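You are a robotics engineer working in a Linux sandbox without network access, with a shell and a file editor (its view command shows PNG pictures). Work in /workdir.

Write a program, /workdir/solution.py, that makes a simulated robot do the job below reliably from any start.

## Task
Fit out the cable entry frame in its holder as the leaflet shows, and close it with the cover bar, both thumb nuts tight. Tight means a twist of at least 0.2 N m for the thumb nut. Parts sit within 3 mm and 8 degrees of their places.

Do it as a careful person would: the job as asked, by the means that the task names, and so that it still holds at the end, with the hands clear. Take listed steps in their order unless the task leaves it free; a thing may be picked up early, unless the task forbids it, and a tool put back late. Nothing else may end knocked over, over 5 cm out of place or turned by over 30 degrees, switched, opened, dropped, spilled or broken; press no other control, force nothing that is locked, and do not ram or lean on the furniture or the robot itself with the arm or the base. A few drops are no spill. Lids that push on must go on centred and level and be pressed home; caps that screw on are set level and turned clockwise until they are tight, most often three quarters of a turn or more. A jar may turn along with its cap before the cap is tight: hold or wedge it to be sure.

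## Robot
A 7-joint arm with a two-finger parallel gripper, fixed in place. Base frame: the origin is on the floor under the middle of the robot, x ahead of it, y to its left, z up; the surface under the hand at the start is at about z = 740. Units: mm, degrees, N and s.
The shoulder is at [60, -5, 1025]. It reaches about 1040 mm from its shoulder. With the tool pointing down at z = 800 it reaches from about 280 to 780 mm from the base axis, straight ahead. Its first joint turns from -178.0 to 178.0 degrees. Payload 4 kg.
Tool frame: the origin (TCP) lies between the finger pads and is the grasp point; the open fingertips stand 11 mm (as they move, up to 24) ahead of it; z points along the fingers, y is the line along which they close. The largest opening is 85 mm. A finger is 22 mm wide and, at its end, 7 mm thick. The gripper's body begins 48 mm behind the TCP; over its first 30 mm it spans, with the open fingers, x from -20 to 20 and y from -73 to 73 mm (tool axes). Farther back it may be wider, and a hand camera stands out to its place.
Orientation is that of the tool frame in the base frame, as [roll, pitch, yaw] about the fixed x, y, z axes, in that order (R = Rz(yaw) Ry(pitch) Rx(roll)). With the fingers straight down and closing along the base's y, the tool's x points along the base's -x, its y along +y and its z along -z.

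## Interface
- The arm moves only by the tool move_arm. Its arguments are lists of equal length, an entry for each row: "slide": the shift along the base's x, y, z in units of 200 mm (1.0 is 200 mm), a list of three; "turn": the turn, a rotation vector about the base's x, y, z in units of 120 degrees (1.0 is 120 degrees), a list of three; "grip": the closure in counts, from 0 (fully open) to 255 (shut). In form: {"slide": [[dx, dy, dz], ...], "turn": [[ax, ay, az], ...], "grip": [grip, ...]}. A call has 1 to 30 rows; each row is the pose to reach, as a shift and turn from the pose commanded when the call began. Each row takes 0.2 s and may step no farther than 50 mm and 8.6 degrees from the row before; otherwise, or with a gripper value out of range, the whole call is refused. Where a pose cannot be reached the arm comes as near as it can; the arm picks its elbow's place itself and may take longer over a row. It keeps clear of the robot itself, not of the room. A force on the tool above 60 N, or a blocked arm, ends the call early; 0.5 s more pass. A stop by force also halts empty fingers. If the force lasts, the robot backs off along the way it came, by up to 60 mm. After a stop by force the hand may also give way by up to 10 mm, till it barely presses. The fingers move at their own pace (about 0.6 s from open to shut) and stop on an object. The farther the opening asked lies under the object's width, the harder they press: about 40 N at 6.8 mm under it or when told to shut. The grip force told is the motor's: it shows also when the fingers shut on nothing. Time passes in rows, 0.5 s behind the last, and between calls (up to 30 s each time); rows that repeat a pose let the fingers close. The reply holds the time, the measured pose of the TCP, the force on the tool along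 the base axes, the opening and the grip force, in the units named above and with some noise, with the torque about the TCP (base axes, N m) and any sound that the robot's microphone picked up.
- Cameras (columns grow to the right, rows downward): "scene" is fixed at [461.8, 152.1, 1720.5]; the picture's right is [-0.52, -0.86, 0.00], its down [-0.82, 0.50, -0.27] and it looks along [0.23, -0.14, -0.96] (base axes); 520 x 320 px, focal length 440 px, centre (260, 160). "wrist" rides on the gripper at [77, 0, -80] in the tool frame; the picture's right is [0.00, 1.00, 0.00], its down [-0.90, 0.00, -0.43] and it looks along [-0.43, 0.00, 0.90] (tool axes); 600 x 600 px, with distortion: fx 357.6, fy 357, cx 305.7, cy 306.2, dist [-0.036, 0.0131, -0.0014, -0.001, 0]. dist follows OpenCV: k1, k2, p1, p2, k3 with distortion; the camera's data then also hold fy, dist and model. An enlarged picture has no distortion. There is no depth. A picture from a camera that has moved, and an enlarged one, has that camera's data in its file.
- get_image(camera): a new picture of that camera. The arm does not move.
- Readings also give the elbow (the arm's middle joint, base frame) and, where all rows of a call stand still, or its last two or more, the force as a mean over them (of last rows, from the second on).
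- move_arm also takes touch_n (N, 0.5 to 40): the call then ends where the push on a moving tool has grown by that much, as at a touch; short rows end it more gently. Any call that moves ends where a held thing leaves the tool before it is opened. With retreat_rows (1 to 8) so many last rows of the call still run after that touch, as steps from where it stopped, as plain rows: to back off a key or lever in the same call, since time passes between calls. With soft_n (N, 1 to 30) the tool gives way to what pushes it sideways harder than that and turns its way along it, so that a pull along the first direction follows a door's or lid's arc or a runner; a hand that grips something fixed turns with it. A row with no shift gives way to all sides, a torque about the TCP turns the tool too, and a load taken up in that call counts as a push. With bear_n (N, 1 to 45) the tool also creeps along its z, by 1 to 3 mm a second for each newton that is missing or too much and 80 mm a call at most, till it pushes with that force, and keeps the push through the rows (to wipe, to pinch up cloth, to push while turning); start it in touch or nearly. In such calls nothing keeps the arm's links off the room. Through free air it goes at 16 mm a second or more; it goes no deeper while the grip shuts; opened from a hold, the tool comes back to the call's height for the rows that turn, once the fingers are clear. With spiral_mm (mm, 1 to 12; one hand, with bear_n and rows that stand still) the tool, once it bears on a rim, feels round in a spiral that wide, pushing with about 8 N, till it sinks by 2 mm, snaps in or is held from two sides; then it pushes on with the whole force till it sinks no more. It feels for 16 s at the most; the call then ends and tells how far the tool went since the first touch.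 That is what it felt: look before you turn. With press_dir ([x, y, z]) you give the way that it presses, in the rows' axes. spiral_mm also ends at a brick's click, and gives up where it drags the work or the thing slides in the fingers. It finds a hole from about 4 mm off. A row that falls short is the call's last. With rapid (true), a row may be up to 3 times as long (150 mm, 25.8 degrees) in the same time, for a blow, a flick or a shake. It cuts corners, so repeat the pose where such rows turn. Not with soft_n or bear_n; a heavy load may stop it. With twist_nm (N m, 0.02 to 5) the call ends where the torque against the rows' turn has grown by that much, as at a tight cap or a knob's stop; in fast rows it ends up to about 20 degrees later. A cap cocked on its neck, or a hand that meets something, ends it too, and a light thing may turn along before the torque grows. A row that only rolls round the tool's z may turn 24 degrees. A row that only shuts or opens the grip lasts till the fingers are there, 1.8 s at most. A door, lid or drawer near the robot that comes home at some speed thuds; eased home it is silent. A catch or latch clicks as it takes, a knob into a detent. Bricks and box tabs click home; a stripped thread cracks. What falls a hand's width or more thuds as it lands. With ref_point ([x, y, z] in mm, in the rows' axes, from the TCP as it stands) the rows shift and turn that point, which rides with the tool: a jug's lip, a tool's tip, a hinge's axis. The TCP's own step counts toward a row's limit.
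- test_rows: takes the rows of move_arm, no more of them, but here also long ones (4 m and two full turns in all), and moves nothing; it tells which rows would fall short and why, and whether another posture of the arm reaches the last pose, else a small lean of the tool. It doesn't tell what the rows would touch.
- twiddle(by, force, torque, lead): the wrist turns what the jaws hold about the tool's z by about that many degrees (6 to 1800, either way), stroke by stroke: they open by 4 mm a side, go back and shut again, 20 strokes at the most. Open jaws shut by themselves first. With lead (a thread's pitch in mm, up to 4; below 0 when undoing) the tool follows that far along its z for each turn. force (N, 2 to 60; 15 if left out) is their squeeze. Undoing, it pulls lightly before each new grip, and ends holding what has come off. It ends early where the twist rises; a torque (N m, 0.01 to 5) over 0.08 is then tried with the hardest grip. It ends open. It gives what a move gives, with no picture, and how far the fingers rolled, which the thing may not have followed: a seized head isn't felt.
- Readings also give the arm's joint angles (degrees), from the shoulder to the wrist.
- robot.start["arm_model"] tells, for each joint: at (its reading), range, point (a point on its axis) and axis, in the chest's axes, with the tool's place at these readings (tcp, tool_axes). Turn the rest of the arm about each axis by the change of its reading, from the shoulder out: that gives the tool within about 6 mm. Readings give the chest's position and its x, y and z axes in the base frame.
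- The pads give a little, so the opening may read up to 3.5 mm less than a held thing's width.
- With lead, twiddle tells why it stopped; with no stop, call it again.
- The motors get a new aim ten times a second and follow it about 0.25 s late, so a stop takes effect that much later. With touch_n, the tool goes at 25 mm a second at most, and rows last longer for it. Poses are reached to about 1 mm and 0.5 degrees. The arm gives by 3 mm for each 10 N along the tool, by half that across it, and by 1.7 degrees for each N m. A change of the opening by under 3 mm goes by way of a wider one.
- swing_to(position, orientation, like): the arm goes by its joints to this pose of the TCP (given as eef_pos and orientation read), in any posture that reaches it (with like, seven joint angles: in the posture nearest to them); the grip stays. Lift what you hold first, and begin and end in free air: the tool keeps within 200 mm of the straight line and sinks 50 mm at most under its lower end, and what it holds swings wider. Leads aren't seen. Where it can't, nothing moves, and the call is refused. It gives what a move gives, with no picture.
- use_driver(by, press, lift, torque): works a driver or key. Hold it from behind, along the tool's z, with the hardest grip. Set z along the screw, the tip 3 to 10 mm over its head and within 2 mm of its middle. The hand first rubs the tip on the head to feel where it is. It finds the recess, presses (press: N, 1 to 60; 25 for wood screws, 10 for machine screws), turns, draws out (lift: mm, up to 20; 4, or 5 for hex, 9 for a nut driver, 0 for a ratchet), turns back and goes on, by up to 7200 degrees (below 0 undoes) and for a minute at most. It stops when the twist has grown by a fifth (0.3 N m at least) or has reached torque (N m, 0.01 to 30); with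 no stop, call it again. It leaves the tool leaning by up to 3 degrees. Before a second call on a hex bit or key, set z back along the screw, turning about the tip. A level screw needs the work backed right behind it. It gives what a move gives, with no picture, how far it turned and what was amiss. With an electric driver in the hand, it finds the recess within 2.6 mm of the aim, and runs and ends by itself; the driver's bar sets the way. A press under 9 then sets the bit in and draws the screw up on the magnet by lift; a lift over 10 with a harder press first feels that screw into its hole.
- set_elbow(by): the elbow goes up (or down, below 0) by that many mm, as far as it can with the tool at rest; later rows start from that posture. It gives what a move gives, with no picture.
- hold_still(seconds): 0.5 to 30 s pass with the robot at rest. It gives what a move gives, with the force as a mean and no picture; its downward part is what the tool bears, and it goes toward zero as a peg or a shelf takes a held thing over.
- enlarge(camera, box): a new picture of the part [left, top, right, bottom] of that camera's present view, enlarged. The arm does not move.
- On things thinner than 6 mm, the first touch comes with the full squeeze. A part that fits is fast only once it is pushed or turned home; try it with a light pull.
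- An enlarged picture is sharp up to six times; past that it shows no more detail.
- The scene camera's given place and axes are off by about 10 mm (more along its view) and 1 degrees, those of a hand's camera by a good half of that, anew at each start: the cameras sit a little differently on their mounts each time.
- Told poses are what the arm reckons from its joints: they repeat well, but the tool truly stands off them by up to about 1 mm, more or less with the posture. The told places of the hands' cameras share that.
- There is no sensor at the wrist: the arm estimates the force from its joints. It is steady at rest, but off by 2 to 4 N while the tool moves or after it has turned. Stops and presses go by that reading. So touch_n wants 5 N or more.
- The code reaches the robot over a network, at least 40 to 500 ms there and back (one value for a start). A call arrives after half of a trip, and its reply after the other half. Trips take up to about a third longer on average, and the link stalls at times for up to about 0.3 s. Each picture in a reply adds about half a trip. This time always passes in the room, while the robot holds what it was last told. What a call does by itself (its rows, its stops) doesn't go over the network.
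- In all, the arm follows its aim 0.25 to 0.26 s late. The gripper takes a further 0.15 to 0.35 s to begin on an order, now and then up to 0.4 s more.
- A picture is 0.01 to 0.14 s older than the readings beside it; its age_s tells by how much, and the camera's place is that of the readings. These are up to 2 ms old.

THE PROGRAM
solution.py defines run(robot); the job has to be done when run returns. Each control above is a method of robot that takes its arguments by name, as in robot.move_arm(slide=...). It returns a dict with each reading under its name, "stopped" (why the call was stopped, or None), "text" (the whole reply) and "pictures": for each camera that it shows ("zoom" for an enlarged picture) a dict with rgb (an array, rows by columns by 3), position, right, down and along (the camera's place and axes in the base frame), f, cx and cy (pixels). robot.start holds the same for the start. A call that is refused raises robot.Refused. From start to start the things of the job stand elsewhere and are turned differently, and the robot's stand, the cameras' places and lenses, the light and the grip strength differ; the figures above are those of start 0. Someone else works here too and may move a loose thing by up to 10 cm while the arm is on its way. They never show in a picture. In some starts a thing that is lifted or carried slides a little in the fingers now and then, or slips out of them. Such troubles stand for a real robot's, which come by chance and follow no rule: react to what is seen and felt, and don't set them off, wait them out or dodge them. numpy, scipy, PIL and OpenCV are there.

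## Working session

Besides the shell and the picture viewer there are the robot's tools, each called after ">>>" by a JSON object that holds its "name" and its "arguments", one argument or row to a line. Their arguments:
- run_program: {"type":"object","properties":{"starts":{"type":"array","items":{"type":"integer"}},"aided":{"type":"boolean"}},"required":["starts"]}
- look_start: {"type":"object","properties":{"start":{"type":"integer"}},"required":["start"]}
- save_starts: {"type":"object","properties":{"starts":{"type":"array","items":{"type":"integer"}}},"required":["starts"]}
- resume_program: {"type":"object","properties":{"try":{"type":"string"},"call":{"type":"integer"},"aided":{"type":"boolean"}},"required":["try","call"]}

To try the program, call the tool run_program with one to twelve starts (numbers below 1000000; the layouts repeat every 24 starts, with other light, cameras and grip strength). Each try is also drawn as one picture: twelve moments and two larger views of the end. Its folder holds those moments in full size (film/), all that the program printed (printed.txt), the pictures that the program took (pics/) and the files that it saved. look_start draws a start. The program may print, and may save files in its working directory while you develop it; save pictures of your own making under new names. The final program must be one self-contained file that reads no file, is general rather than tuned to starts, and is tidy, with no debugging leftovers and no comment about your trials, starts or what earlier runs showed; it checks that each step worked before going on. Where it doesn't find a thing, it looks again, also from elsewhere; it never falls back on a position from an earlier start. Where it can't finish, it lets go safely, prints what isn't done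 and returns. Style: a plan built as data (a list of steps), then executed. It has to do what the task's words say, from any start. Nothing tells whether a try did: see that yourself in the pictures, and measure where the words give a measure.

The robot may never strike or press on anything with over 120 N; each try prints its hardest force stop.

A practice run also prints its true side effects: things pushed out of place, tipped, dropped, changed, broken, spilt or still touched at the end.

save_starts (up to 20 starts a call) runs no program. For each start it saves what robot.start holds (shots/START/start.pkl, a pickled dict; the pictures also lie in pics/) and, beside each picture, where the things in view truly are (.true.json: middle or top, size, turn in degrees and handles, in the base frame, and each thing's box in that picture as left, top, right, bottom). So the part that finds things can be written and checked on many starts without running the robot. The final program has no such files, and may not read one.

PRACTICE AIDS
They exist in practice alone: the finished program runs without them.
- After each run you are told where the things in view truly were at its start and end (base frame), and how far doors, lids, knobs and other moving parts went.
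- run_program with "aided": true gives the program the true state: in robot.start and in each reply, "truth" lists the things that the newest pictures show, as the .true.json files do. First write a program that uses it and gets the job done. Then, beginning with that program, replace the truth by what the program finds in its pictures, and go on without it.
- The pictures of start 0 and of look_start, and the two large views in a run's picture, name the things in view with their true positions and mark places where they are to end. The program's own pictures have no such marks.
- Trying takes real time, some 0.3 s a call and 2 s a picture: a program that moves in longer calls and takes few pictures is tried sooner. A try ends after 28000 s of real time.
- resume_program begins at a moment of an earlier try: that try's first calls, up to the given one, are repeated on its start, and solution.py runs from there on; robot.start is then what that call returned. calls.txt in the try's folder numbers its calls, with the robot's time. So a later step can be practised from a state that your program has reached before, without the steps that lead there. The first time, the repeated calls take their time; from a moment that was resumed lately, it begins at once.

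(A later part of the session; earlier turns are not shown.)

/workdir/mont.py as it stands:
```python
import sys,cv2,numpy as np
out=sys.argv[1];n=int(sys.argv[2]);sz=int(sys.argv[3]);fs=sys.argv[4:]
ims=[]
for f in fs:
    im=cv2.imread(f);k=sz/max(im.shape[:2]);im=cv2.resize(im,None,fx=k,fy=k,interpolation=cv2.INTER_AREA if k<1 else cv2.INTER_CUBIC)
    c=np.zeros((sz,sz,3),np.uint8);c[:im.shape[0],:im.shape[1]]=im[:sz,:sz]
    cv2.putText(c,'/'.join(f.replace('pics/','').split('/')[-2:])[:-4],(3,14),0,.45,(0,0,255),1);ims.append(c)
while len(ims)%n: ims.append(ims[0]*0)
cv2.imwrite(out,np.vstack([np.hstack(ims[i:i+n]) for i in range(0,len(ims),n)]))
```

View /workdir/pics/m1.png

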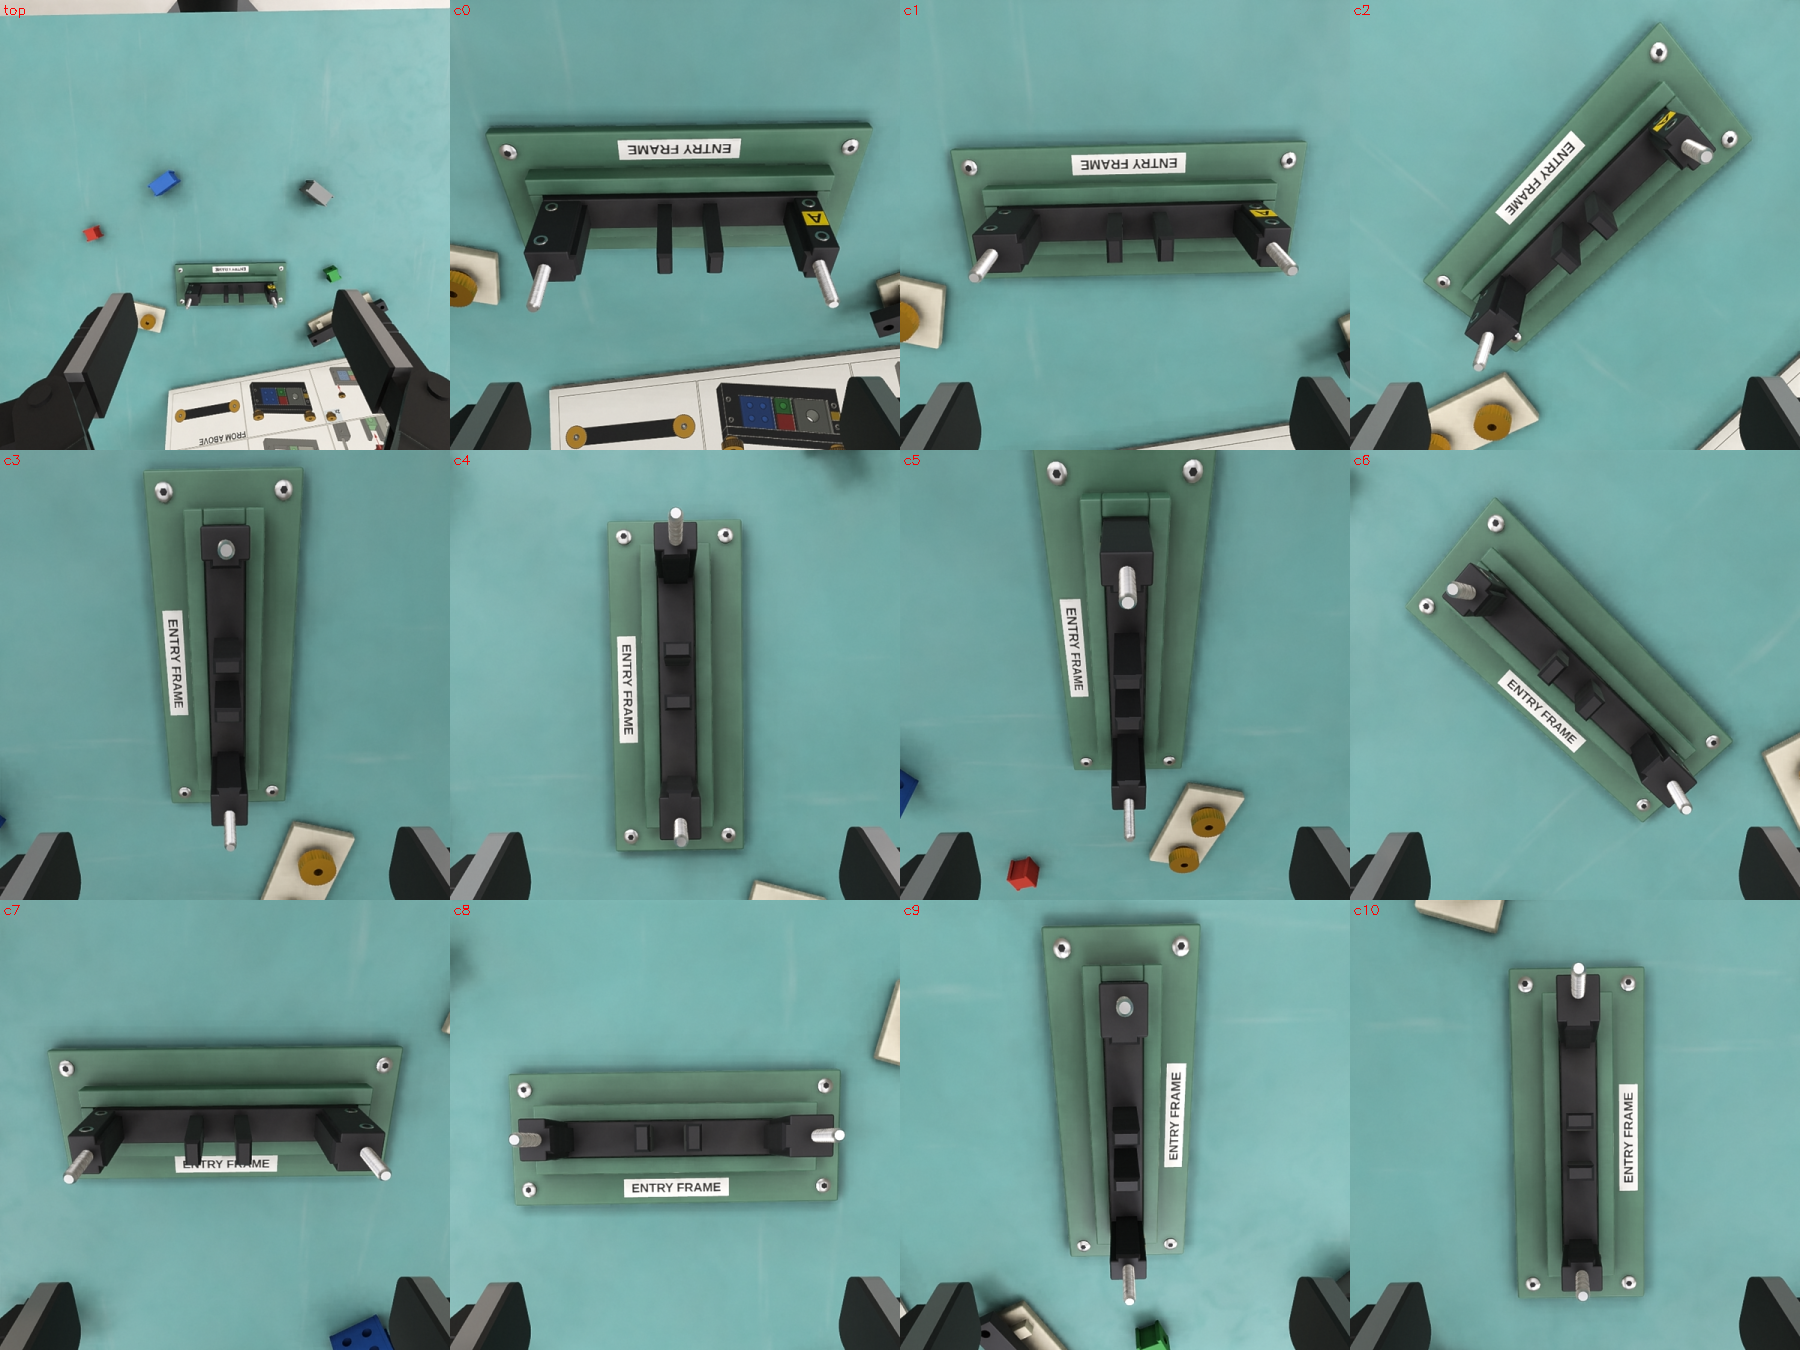

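View /workdir/pics/m2.png

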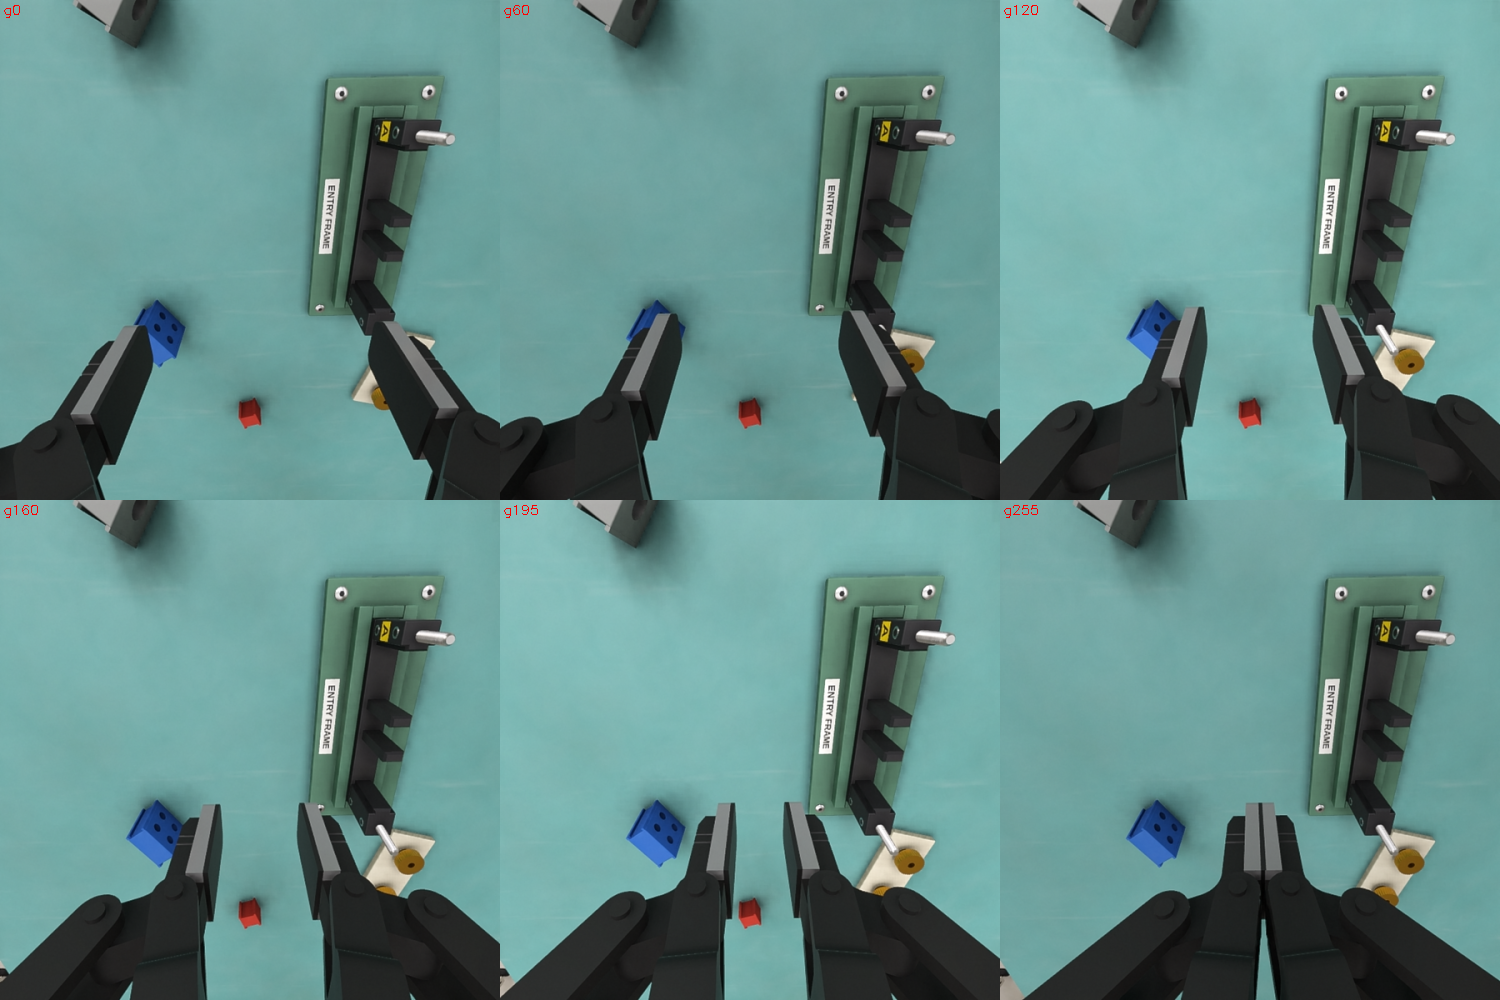

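```bash
mkdir -p /workdir/dev && cd /workdir/dev && cat > ef.py <<'E'
import numpy as np, cv2, pickle
from scipy.spatial.transform import Rotation as Rot
from scipy.optimize import least_squares
np.set_printoptions(precision=2,suppress=True,linewidth=170)
def pose(p=(0,0,0),R=None):
    T=np.eye(4);T[:3,3]=p
    if R is not None:T[:3,:3]=R
    return T
def rot(v): return Rot.from_rotvec(v,degrees=True).as_matrix()
def twist(v): return pose(v[:3],rot(v[3:6]))
def untw(T): return np.r_[T[:3,3],Rot.from_matrix(T[:3,:3]).as_rotvec(degrees=True)]
def ap(T,P): return np.asarray(P,float)@T[:3,:3].T+T[:3,3]
inv=np.linalg.inv
def load(f):
    p=pickle.load(open(f,'rb'))
    p['T']=pose(p['position'],Rot.from_matrix(np.c_[p['right'],p['down'],p['along']]).as_matrix())
    p['im']=cv2.GaussianBlur(np.sqrt(p['rgb'].astype(np.float32)*255) if 0 else p['rgb'].astype(np.float32),(0,0),0.8)
    if 'p' in p:p['tool']=pose(p['p'],p['R'])
    return p
def proj(v,Pc): return Pc[:,:2]/Pc[:,2:]*v['f']+[v['cx'],v['cy']]
def box_edges(b):
    (x0,x1),(y0,y1),(z0,z1)=b;E=[]
    for y in(y0,y1):
        for z in(z0,z1):E.append(((x0,y,z),(x1,y,z)))
    for x in(x0,x1):
        for z in(z0,z1):E.append(((x,y0,z),(x,y1,z)))
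        for y in(y0,y1):E.append(((x,y,z0),(x,y,z1)))
    return E
def hidden(P,c,boxes,eps=0.15):
    h=np.zeros(len(P),bool);d=c-P;d[np.abs(d)<1e-9]=1e-9
    for b in boxes:
        b=np.array(b,float);t0=(b[:,0]+eps-P)/d;t1=(b[:,1]-eps-P)/d
        h|=np.maximum(np.minimum(t0,t1).max(1),0)<np.minimum(np.maximum(t0,t1).min(1),1)
    return h
def sample(E,ns):
    P=[];D=[]
    for (a,b),n in zip(E,ns):
        a=np.array(a,float);b=np.array(b,float);t=(np.arange(n)+1)/(n+1)
        P.append(a+t[:,None]*(b-a));D.append(np.tile((b-a)/np.linalg.norm(b-a),(n,1)))
    return np.vstack(P),np.vstack(D)
def search(v,u,n,rng,ming=2.5):
    s=np.arange(-rng-1.5,rng+1.6,0.5);t=np.c_[-n[:,1],n[:,0]]
    pr=0
    for k in(-2,-1,0,1,2):
        q=(u+k*t)[:,None]+s[None,:,None]*n[:,None]
        pr=pr+cv2.remap(v['im'],q[...,0].astype(np.float32),q[...,1].astype(np.float32),cv2.INTER_LINEAR,borderMode=cv2.BORDER_REPLICATE)/5
    g=np.linalg.norm(pr[:,2:]-pr[:,:-2],axis=2);s=s[1:-1]
    pk=(g[:,1:-1]>=g[:,2:])&(g[:,1:-1]>g[:,:-2])&(g[:,1:-1]>ming)
    sc=pk*np.sqrt(g[:,1:-1])*np.exp(-.5*(s[1:-1]/(rng*.6))**2)
    i=sc.argmax(1)+1;r=np.arange(len(u));ok=sc.max(1)>0
    a,b,c=g[r,i-1],g[r,i],g[r,i+1]
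    off=s[i]+0.25*(a-c)/np.minimum(a-2*b+c,-1e-6)
    return u+off[:,None]*n,ok,b
def circle(c,r,n=24,axis=2):
    a=np.linspace(0,2*np.pi,n+1);r=r/np.cos(np.pi/n)
    P=np.c_[r*np.cos(a),r*np.sin(a),0*a]
    if axis==1:P=P[:,[0,2,1]]
    P=P+c
    return list(zip(P[:-1],P[1:]))
def cyl(c,r,z0,z1,cam):
    d=cam[:2]-c;L=np.linalg.norm(d);a=np.arctan2(d[1],d[0]);b=np.arccos(min(r/L,.999))
    return [((c[0]+r*np.cos(t),c[1]+r*np.sin(t),z0),(c[0]+r*np.cos(t),c[1]+r*np.sin(t),z1)) for t in(a-b,a+b)]
def fit(views,model,camof,x,rngs,prior=None,step=2.5,out=None,fs=0.4):
    """model(x,cam)->(edges,boxes); camof(x,i)->object in camera"""
    x=np.array(x,float)
    for rng in rngs:
        obs=[]
        for i,v in enumerate(views):
            T=camof(x,i);c=inv(T)[:3,3];E,B=model(x,c)
            ns=[max(1,int(np.linalg.norm(np.subtract(a,b))/step)) for a,b in E]
            P,D=sample(E,ns);u=proj(v,ap(T,P));t=proj(v,ap(T,P+D*.1))-u
            t/=np.linalg.norm(t,axis=1)[:,None];n=np.c_[-t[:,1],t[:,0]]
            q,ok,g=search(v,u,n,rng)
            vis=~hidden(P,c,B)&(u>4).all(1)&(u<595).all(1)
            if 'mask' in v: vis&=v['mask'][np.clip(u[:,1],0,599).astype(int),np.clip(u[:,0],0,599).astype(int)]
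            ok&=vis
            idx=np.repeat(np.arange(len(E)),ns);tt=np.concatenate([(np.arange(k)+1)/(k+1) for k in ns])
            obs.append((idx[ok],tt[ok][:,None],q[ok],n[ok],np.minimum(g[ok]/15,1),c,u[vis]))
        def res(x):
            r=[]
            for i,(v,(idx,tt,q,n,w,c,_)) in enumerate(zip(views,obs)):
                E=np.array(model(x,c)[0],float)[idx];P=E[:,0]*(1-tt)+E[:,1]*tt
                r.append(((proj(v,ap(camof(x,i),P))-q)*n).sum(1)*w)
            if prior:r.append(prior(x))
            return np.concatenate(r)
        s=least_squares(res,x,loss='cauchy',f_scale=max(fs,rng/4),max_nfev=12);x=s.x
    print('median',np.median(np.abs(s.fun)),len(s.fun))
    if out:
        ims=[]
        for i,v in enumerate(views):
            im=cv2.resize((255*(v['rgb'][...,::-1]/255.)**.6).astype(np.uint8),None,fx=2,fy=2,interpolation=cv2.INTER_CUBIC)
            for p in obs[i][6]:cv2.circle(im,tuple(np.round((p*2+.5)*8).astype(int)),10,(0,0,255),-1,cv2.LINE_AA,3)
            cv2.imwrite(f'{out}{i}.png',im)
    return x
E
cat > geo1.py <<'E'
from ef import *
import sys
V=[load(f'../runs/005_start0/c{i}.pkl') for i in range(11)]
# hand-picked points: four screws, two stud tips
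k=600/450
pts={1:{0:(1288,160),1:(969,167),4:(1292,270),5:(975,276)},0:{0:(850,147),1:(509,151),4:(834,303),5:(532,306)},
3:{0:(163,491),2:(284,489),1:(184,792),3:(272,790),4:(226,550),5:(230,846)},
4:{0:(623,537),2:(725,534),1:(631,837),3:(728,835),4:(676,513),5:(682,841)},
7:{3:(1384,1065),2:(66+0,1068),4:(69,1179),5:(385,1176)},
8:{2:(524,1090),3:(824,1085),0:(529,1190),1:(823,1186),4:(514,1139),5:(839,1135)},
10:{3:(1525,985),1:(1628,984),2:(1533,1284),0:(1630,1283),5:(1578,968),4:(1582,1296)},
9:{3:(1062,948),1:(1181,946),2:(1083,1246),0:(1171,1244),5:(1124,1007),4:(1130,1300)}}
pts[7][3]=(384,1065)
X0=np.array([[659,141,750],[659,-41,750],[721,141,750],[721,-41,750],[690,117,832],[690,-17,832.]])
def res(x):
    C=twist(x[:6]);X=x[6:].reshape(-1,3);r=[]
    for i,d in pts.items():
        u=proj(V[i],ap(inv(V[i]['T']@C),X))
        for j,p in d.items(): r+=list(u[j]-((np.array(p)%450+.5)*k-.5))
    return np.array(r)
s=least_squares(res,np.r_[np.zeros(6),X0.ravel()],loss='soft_l1');print(s.x[:6],s.x[6:].reshape(-1,3),np.abs(s.fun).mean())
E
python3 geo1.py
```

```text
[-2.43 -3.03  0.71 -0.03  0.16  0.7 ] [[659.08 142.6  749.89]
 [659.95 -39.58 749.02]
 [720.25 143.44 749.02]
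 [721.07 -39.39 748.39]
 [689.84 118.55 833.14]
 [690.4  -15.4  832.43]] 0.5173696373155986
```

```bash
cd /workdir/dev && cat > geo2.py <<'E'
from ef import *
V=[load(f'../runs/005_start0/c{i}.pkl') for i in range(11)]+[load(f'../runs/004_start0/fr{i}z.pkl') for i in (1,2,3)]
C=twist([-2.43,-3.03,0.71,-0.03,0.16,0.7]);F=pose([690,51.6,740],rot([0,0,-89.7]))
g=dict(px=100,py=40,pz=8,wx=82,wy=19,wz=18,lx=32,ly0=-36.5,ly1=-25.5,hy=10,a=-60,b=52,ta=-57,tb=49,ty=7,top=64,floor=22,d0=-19.8,d1=-13.4,d2=5,d3=11.4,dz=60,s0=-67,s1=67,sr=3,tr=2,dt=64,dty=5,sz=92)
N=list(g)
def model(x,cam):
    G=dict(zip(N,x));globals().update(G)
    plate=((-px,px),(-py,py),(0,pz));wall=((-wx,wx),(-wy,wy),(pz-1,wz))
    pa=((-74,a),(-hy,hy),(wz,top));pb=((b,74),(-hy,hy),(wz,top));fl=((-74,74),(-hy,hy),(8,floor))
    T=[((a-1,ta),(-ty,ty),(floor-1,dz)),((tb,b+1),(-ty,ty),(floor-1,dz)),((d0,d1),(-ty,ty),(floor-1,dz)),((d2,d3),(-ty,ty),(floor-1,dz))]
    E=[e for e in box_edges(plate) if e[0][2]>1]+[e for e in box_edges(wall) if e[0][2]>pz]
    for p in(pa,pb):E+=[e for e in box_edges(p) if e[1][2]>wz+1]
    E+=[((a,y,floor),(b,y,floor)) for y in(-hy,hy)]
    for t in T:
        E+=[e for e in box_edges(t) if e[0][2]!=e[1][2]]
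    for t in T[2:]:
        E+=[e for e in box_edges((t[0],(-dty,dty),(0,dt))) if e[0][2]>1]
    E+=[e for e in box_edges(((-lx,lx),(ly0,ly1),(0,pz+.2))) if e[0][2]>1]
    for s in(s0,s1):E+=cyl(np.array([s,0]),sr,top+1,sz-3,cam)+circle([s,0,sz],tr,8)
    return E,[plate,wall,pa,pb,fl]+T+[((s-2.5,s+2.5),(-2.5,2.5),(top,top+1)) for s in(s0,s1)]
T0=[inv(v['T']@C)@F for v in V]
x=np.array(list(g.values()),float);n=len(x)
x=fit(V,model,lambda x,i:T0[i],x,[6,4,3],step=3)
print(dict(zip(N,x.round(2).tolist())))
x=np.r_[x,np.zeros(6*len(V))]
x=fit(V,model,lambda x,i:T0[i]@twist(x[n+6*i:n+6*i+6]),x,[3,2],prior=lambda x:np.array([(x[2]-8)*100]),out='o',step=3)
print(dict(zip(N,x.round(2).tolist())))
pickle.dump([T0[i]@twist(x[n+6*i:n+6*i+6]) for i in range(len(V))],open('poses.pkl','wb'))
E
time python3 geo2.py; python3 ../mont.py ../pics/m1.png 2 900 o0.png o2.png o8.png o12.png
```

```text
median 0.5223272734517002 8470
{'px': 100.33, 'py': 39.8, 'pz': 8.22, 'wx': 82.45, 'wy': 19.94, 'wz': 20.2, 'lx': 32.58, 'ly0': -35.83, 'ly1': -24.52, 'hy': 10.32, 'a': -62.19, 'b': 52.81, 'ta': -74.16, 'tb': 71.45, 'ty': -30.43, 'top': 65.39, 'floor': 24.53, 'd0': -20.33, 'd1': -12.61, 'd2': 4.39, 'd3': 12.01, 'dz': -52986.3, 's0': -66.83, 's1': 66.83, 'sr': 2.99, 'tr': 1.99, 'dt': 65.13, 'dty': 691.02, 'sz': 93.9}Traceback (most recent call last):
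  File "/workdir/dev/geo2.py", line 26, in <module>
    x=fit(V,model,lambda x,i:T0[i]@twist(x[n+6*i:n+6*i+6]),x,[3,2],prior=lambda x:np.array([(x[2]-8)*100]),out='o',step=3)
  File "/workdir/dev/ef.py", line 73, in fit
    q,ok,g=search(v,u,n,rng)
           ~~~~~~^^^^^^^^^^^
  File "/workdir/dev/ef.py", line 46, in search
    pr=pr+cv2.remap(v['im'],q[...,0].astype(np.float32),q[...,1].astype(np.float32),cv2.INTER_LINEAR,borderMode=cv2.BORDER_REPLICATE)/5
          ~~~~~~~~~^^^^^^^^^^^^^^^^^^^^^^^^^^^^^^^^^^^^^^^^^^^^^^^^^^^^^^^^^^^^^^^^^^^^^^^^^^^^^^^^^^^^^^^^^^^^^^^^^^^^^^^^^^^^^^^^^^
cv2.error: OpenCV(4.12.0) /io/opencv/modules/imgproc/src/imgwarp.cpp:1713: error: (-215:Assertion failed) dst.cols < SHRT_MAX && dst.rows < SHRT_MAX && src.cols < SHRT_MAX && src.rows < SHRT_MAX in function 'remap'


real	0m5.255s
user	0m7.858s
sys	0m0.365s
[ WARN:0@0.008] global loadsave.cpp:275 findDecoder imread_('o0.png'): can't open/read file: check file path/integrity
Traceback (most recent call last):
  File "/workdir/dev/../mont.py", line 5, in <module>
    im=cv2.imread(f);k=sz/max(im.shape[:2]);im=cv2.resize(im,None,fx=k,fy=k,interpolation=cv2.INTER_AREA if k<1 else cv2.INTER_CUBIC)
                              ^^^^^^^^
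AttributeError: 'NoneType' object has no attribute 'shape'
```

View /workdir/pics/m1.png

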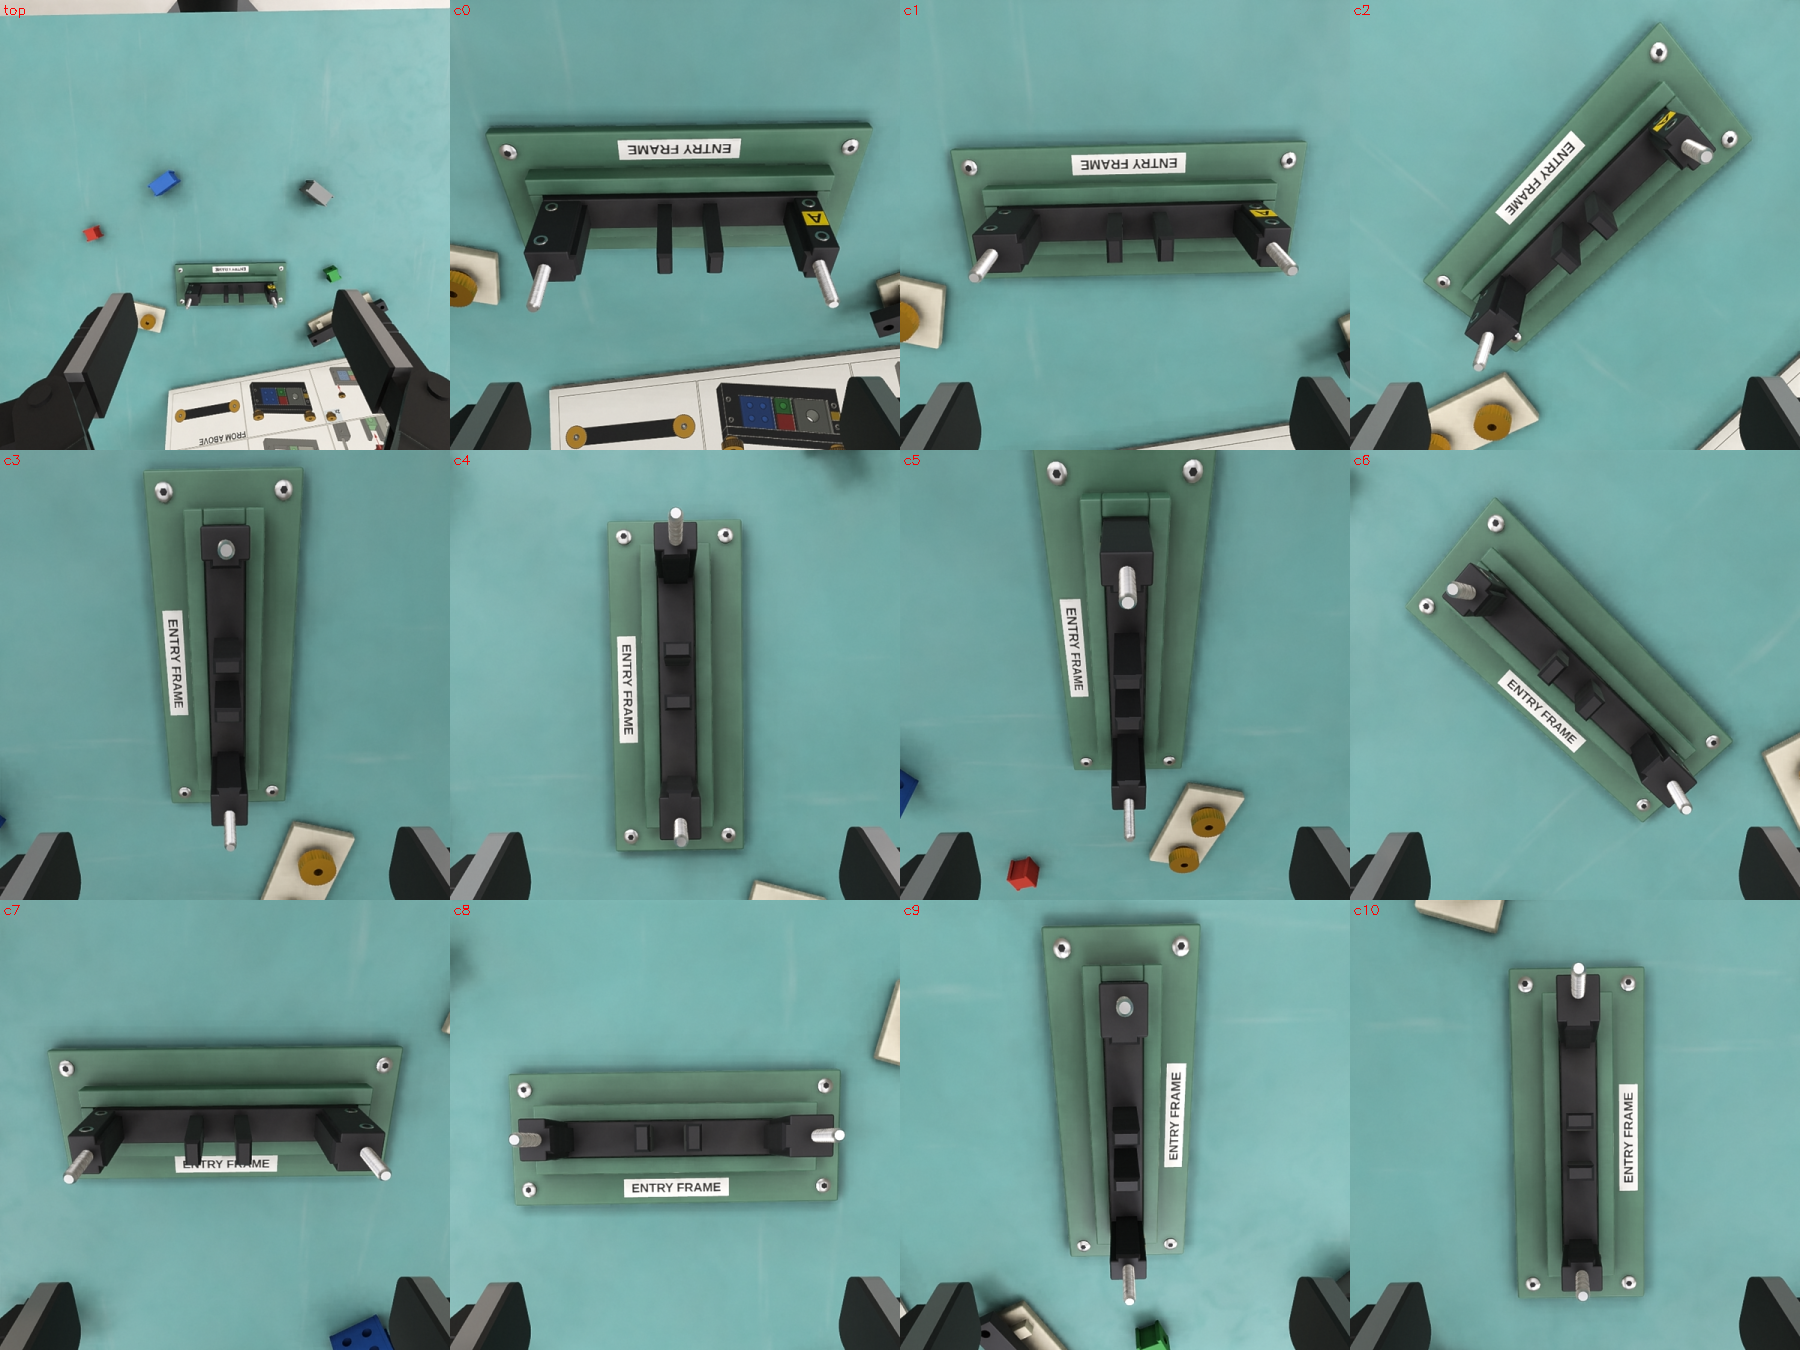

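```bash
cd /workdir/dev && python3 - <<'E'
s=open('geo2.py').read()
s=s.replace("wy=19,wz=18","wy=20,wz=20").replace("a=-60,b=52,ta=-57,tb=49,ty=7,top=64,floor=22","a=-61.5,b=53,ta=-57.5,tb=49,ty=7,top=65,floor=23.5").replace("dt=64,dty=5,sz=92","dt=65,dty=5,sz=93")
s=s.replace("x=fit(V,model,lambda x,i:T0[i],x,[6,4,3],step=3)","x0=x.copy();W=np.array([30 if k in('dz','pz') else .5 for k in N]);x=fit(V,model,lambda x,i:T0[i],x,[4,3],step=3,prior=lambda x:np.tile((x[:n]-x0)*W/10,50))")
s=s.replace("prior=lambda x:np.array([(x[2]-8)*100])","prior=lambda x:np.tile((x[:n]-x0)*W/10,50)").replace("x,[3,2],","x,[3,3,2,2],")
open('geo2.py','w').write(s)
E
time python3 geo2.py && python3 ../mont.py ../pics/m1.png 2 800 o0.png o2.png o8.png o12.png
```

```text
median 0.37890748955621856 10788
{'px': 100.33, 'py': 39.82, 'pz': 8.06, 'wx': 82.41, 'wy': 19.94, 'wz': 20.19, 'lx': 32.6, 'ly0': -35.84, 'ly1': -24.5, 'hy': 10.05, 'a': -62.32, 'b': 52.61, 'ta': -58.79, 'tb': 50.6, 'ty': 6.62, 'top': 67.36, 'floor': 24.58, 'd0': -20.34, 'd1': -12.67, 'd2': 4.55, 'd3': 11.99, 'dz': 60.0, 's0': -66.83, 's1': 66.83, 'sr': 2.99, 'tr': 1.99, 'dt': 65.01, 'dty': 5.4, 'sz': 93.88}
median 0.17712909220558404 10682
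{'px': 100.0, 'py': 39.58, 'pz': 8.0, 'wx': 82.12, 'wy': 19.83, 'wz': 20.41, 'lx': 32.46, 'ly0': -35.87, 'ly1': -24.57, 'hy': 9.8, 'a': -61.87, 'b': 52.08, 'ta': -58.27, 'tb': 50.28, 'ty': 6.58, 'top': 67.28, 'floor': 24.61, 'd0': -20.1, 'd1': -12.57, 'd2': 4.52, 'd3': 12.0, 'dz': 60.0, 's0': -66.24, 's1': 66.23, 'sr': 3.0, 'tr': 1.97, 'dt': 65.76, 'dty': 5.32, 'sz': 93.94}
real	0m27.385s
user	0m35.329s
sys	0m0.415s
```

View /workdir/pics/m1.png

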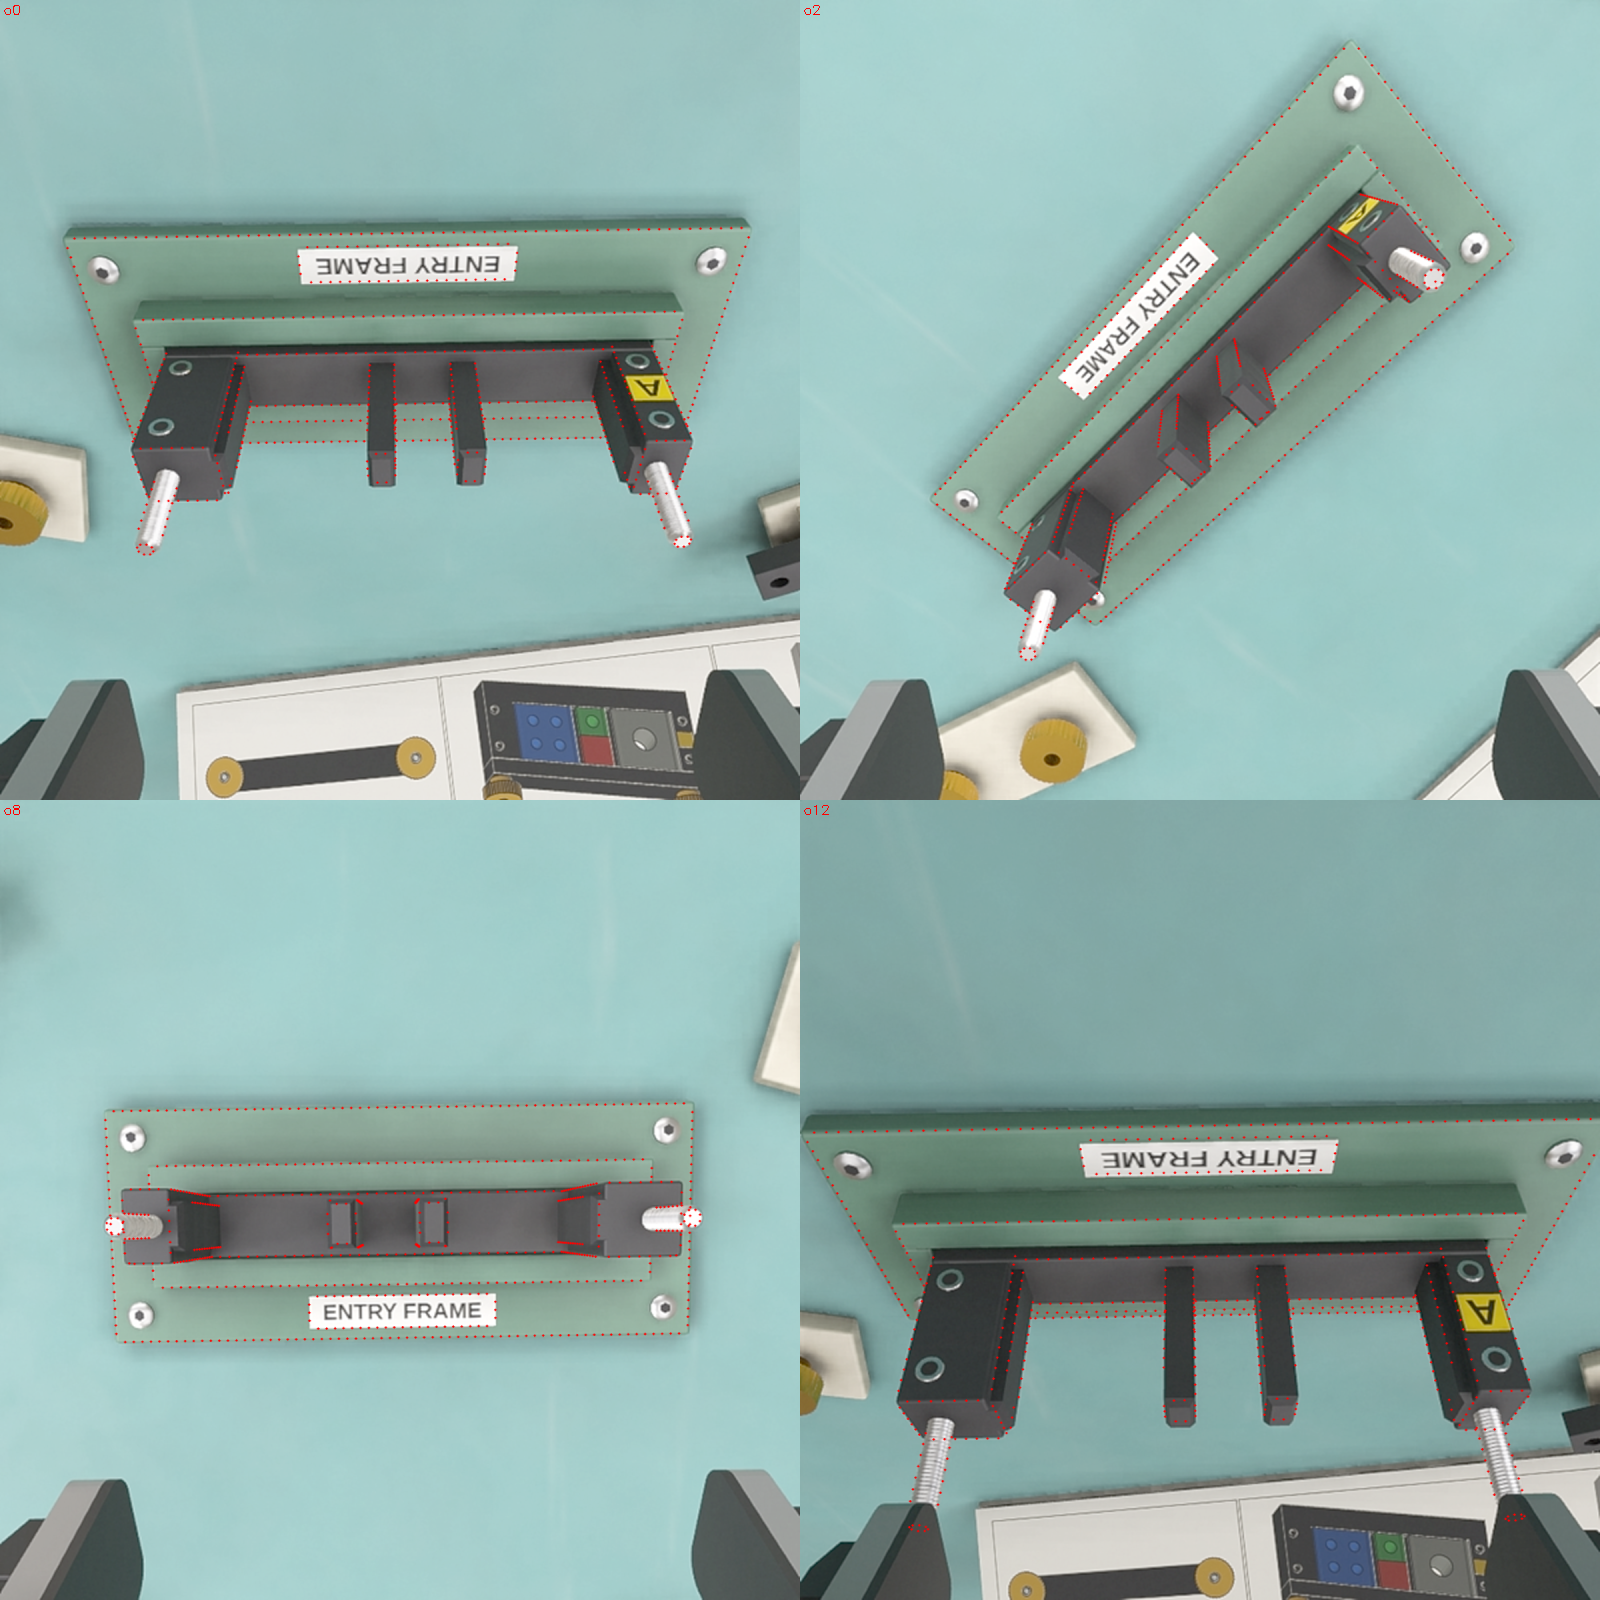

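```bash
cd /workdir/dev && cat > geo3.py <<'E'
from ef import *
V=[load(f'../runs/005_start0/c{i}.pkl') for i in range(11)]
Ts=pickle.load(open('poses.pkl','rb'))
F=pose([690,50,740],rot([0,0,-90]))
C0=inv(V[0]['tool'])@V[0]['T'];C0[:3,3]=[77,0,-81]
for mode in('cam','tool'):
  for sc in (0,1):
    def res(x,show=False):
        r=[]
        for v,T in zip(V,Ts):
            T=T.copy();T[:3,3]*=1+x[12]*sc/100
            W=(v['T'] if mode=='cam' else v['tool']@C0)@twist(x[:6])@T@pose([0,0,50])
            r.append(untw(inv(F@twist(x[6:12])@pose([0,0,50]))@W)*[1,1,1,4,4,4])
        if show:print(np.array(r))
        return np.concatenate(r)
    s=least_squares(res,np.zeros(13));print(mode,s.x,np.sqrt(np.mean(s.fun**2)))
    if sc==0:res(s.x,1)
E
python3 geo3.py
```

```text
cam [-2.17 -2.37  2.03  0.15  0.13  0.81 -1.71  0.06 -0.18 -0.01  0.06  0.13  0.  ] 0.5282675445384842
[[-0.04 -0.48  0.77  1.68  0.48  0.62]
 [ 0.16  0.02  0.54 -0.51  0.81  0.27]
 [-0.18 -0.02  0.53 -0.07  0.63 -0.06]
 [ 0.   -0.01 -0.36 -0.42 -1.55 -0.28]
 [ 0.11  0.34 -0.14 -0.17  1.29  0.04]
 [ 0.5  -0.01 -0.76 -0.82 -0.73 -0.44]
 [-0.24  0.04  0.06 -0.1  -0.93 -0.19]
 [-0.1   0.22  0.41  0.18  1.06 -0.27]
 [-0.15 -0.04  0.05  0.74  0.38  0.19]
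 [-0.28  0.06 -0.54 -0.23 -0.98  0.05]
 [ 0.22 -0.13 -0.57 -0.29 -0.47  0.06]]
cam [ -1.52  -9.43  69.25   0.15   0.13   0.81  -1.42   0.21  13.71  -0.01   0.06   0.14 -30.89] 0.513026701139521
tool [-2.24 -2.77  2.76  0.19  0.16  0.75 -0.96 -0.41 -0.96 -0.07  0.04  0.21  0.  ] 0.5487866771689204
[[-0.31 -0.3   0.52  1.73  0.48  0.59]
 [ 0.14  0.08  0.6  -0.53  0.92  0.48]
 [-0.22  0.07  0.64  0.06  0.43 -0.14]
 [ 0.03  0.08 -0.42 -0.4  -1.43 -0.32]
 [ 0.2  -0.08  0.16 -0.25  1.44  0.21]
 [ 0.49 -0.08 -0.78 -0.97 -0.71 -0.45]
 [-0.09  0.19  0.19  0.07 -1.09 -0.24]
 [-0.09  0.28  0.46  0.06  1.07 -0.46]
 [-0.39 -0.12 -0.32  0.75  0.42  0.1 ]
 [-0.04 -0.2  -0.43 -0.32 -1.05  0.17]
 [ 0.28  0.09 -0.61 -0.19 -0.48  0.06]]
tool [ -1.6   -9.49  66.21   0.19   0.15   0.76  -0.7   -0.26  12.15  -0.07   0.04   0.2  -29.15] 0.5358241248406093
```

```bash
cd /workdir/dev && python3 - <<'E'
s=open('geo2.py').read()
s=s[:s.index("T0=[")]
s=s.replace("N=list(g)","g.update({'px': 100.0, 'py': 39.58, 'pz': 8.0, 'wx': 82.12, 'wy': 19.83, 'wz': 20.41, 'lx': 32.46, 'ly0': -35.87, 'ly1': -24.57, 'hy': 9.8, 'a': -61.87, 'b': 52.08, 'ta': -58.27, 'tb': 50.28, 'ty': 6.58, 'top': 67.28, 'floor': 24.61, 'd0': -20.1, 'd1': -12.57, 'd2': 4.52, 'd3': 12.0, 'dz': 60.0, 's0': -66.24, 's1': 66.23, 'sr': 3.0, 'tr': 1.97, 'dt': 66.76, 'dty': 5.32, 'sz': 93.94,'lz':8.2});g['b']=53.5\nN=list(g)").replace("(0,pz+.2)","(0,lz)")
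s+='''
x0=np.array(list(g.values()),float);n=len(x0);W=np.array([30 if k in('dz','pz') else .3 for k in N])
V=V[:11]
def K(k):
    A=np.eye(4);A[0,0]=1+k[0]/100;A[1,1]=1+k[1]/100;A[0,2]=k[2]/357;A[1,2]=k[3]/357;return A
Ts=pickle.load(open('poses.pkl','rb'))
x=np.r_[x0,np.zeros(4+6*len(V))]
cam=lambda x,i:Ts[i]@twist(x[n+4+6*i:n+10+6*i])
x=fit(V,model,lambda x,i:K(x[n:n+4])@cam(x,i),x,[3,2,2],prior=lambda x:np.tile((x[:n]-x0)*W/10,50),out='o',step=3)
print(dict(zip(N,x.round(2).tolist())),x[n:n+4])
pickle.dump([cam(x,i) for i in range(len(V))],open('poses2.pkl','wb'))
x=np.r_[x[:n],np.zeros(16)]
x=fit(V,model,lambda x,i:K(x[n:n+4])@inv(V[i]['T']@C@twist(x[n+4:n+10]))@F@twist(x[n+10:]),x,[4,3,2,2],prior=lambda x:np.tile((x[:n]-x0)*W/10,50),out='o',step=3)
print(dict(zip(N,x.round(2).tolist())),x[n:])
'''
open('geo4.py','w').write(s)
E
time python3 geo4.py; sed -i 's/poses.pkl/poses2.pkl/;s/in (0,1)/in (0,)/' geo3.py; python3 geo3.py
```

```text
median 0.1310526434113159 8712
{'px': 100.36, 'py': 39.64, 'pz': 8.0, 'wx': 82.22, 'wy': 19.87, 'wz': 20.78, 'lx': 32.39, 'ly0': -35.9, 'ly1': -24.64, 'hy': 9.81, 'a': -61.82, 'b': 53.44, 'ta': -58.37, 'tb': 50.28, 'ty': 6.58, 'top': 67.72, 'floor': 24.99, 'd0': -20.13, 'd1': -12.62, 'd2': 4.5, 'd3': 11.98, 'dz': 60.0, 's0': -66.05, 's1': 65.98, 'sr': 3.01, 'tr': 1.96, 'dt': 66.15, 'dty': 5.3, 'sz': 94.29, 'lz': 9.67} [-1.92 -1.92  0.08 -1.11]
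median 0.1749687030093658 8645
{'px': 99.84, 'py': 39.39, 'pz': 8.0, 'wx': 81.98, 'wy': 19.77, 'wz': 20.87, 'lx': 32.23, 'ly0': -35.69, 'ly1': -24.48, 'hy': 9.77, 'a': -61.82, 'b': 53.53, 'ta': -58.31, 'tb': 50.25, 'ty': 6.55, 'top': 67.5, 'floor': 25.21, 'd0': -20.07, 'd1': -12.52, 'd2': 4.59, 'd3': 12.11, 'dz': 60.0, 's0': -66.17, 's1': 66.26, 'sr': 3.0, 'tr': 1.97, 'dt': 65.63, 'dty': 5.32, 'sz': 93.83, 'lz': 9.89} [-0.52 -0.49  1.35  0.14  0.82 -0.29  2.96 -0.07 -0.03  0.7  -0.26  0.15 -0.45  0.03  0.14 -0.77]
cam [-2.1  -2.57  6.1   0.27  0.12  0.87 -1.66  0.11 -0.51  0.06  0.1   0.09  0.  ] 0.5756848089635858
[[-0.08 -0.45  0.68  1.92  0.54  0.6 ]
 [ 0.12  0.01  0.54 -0.92  0.77  0.26]
 [-0.16 -0.01  0.42 -0.72  0.47 -0.33]
 [ 0.1  -0.01 -0.39 -0.4  -1.86 -0.18]
 [ 0.15  0.34  0.09 -0.29  1.61  0.02]
 [ 0.56  0.   -0.77 -0.78 -1.23 -0.42]
 [-0.26  0.08 -0.14  0.22 -0.77 -0.02]
 [-0.16  0.18  0.14  0.63  0.63 -0.12]
 [-0.2  -0.05  0.24  0.9   0.34  0.17]
 [-0.16  0.04 -0.48 -0.18  0.38 -0.01]
 [ 0.09 -0.13 -0.32 -0.38 -0.88  0.03]]
tool [-2.17 -2.97  6.84  0.32  0.15  0.8  -0.92 -0.36 -1.28  0.    0.07  0.16  0.  ] 0.5903123764723633
[[-0.35 -0.27  0.42  1.97  0.55  0.56]
 [ 0.1   0.07  0.61 -0.93  0.89  0.46]
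 [-0.2   0.07  0.53 -0.59  0.26 -0.41]
 [ 0.12  0.08 -0.46 -0.38 -1.74 -0.23]
 [ 0.25 -0.08  0.4  -0.37  1.76  0.2 ]
 [ 0.54 -0.07 -0.79 -0.93 -1.22 -0.43]
 [-0.11  0.23 -0.02  0.39 -0.93 -0.07]
 [-0.16  0.23  0.19  0.51  0.64 -0.31]
 [-0.43 -0.13 -0.14  0.9   0.38  0.08]
 [ 0.08 -0.22 -0.37 -0.28  0.3   0.12]
 [ 0.15  0.09 -0.36 -0.28 -0.88  0.03]]
real	0m22.031s
user	0m29.746s
sys	0m0.360s
```

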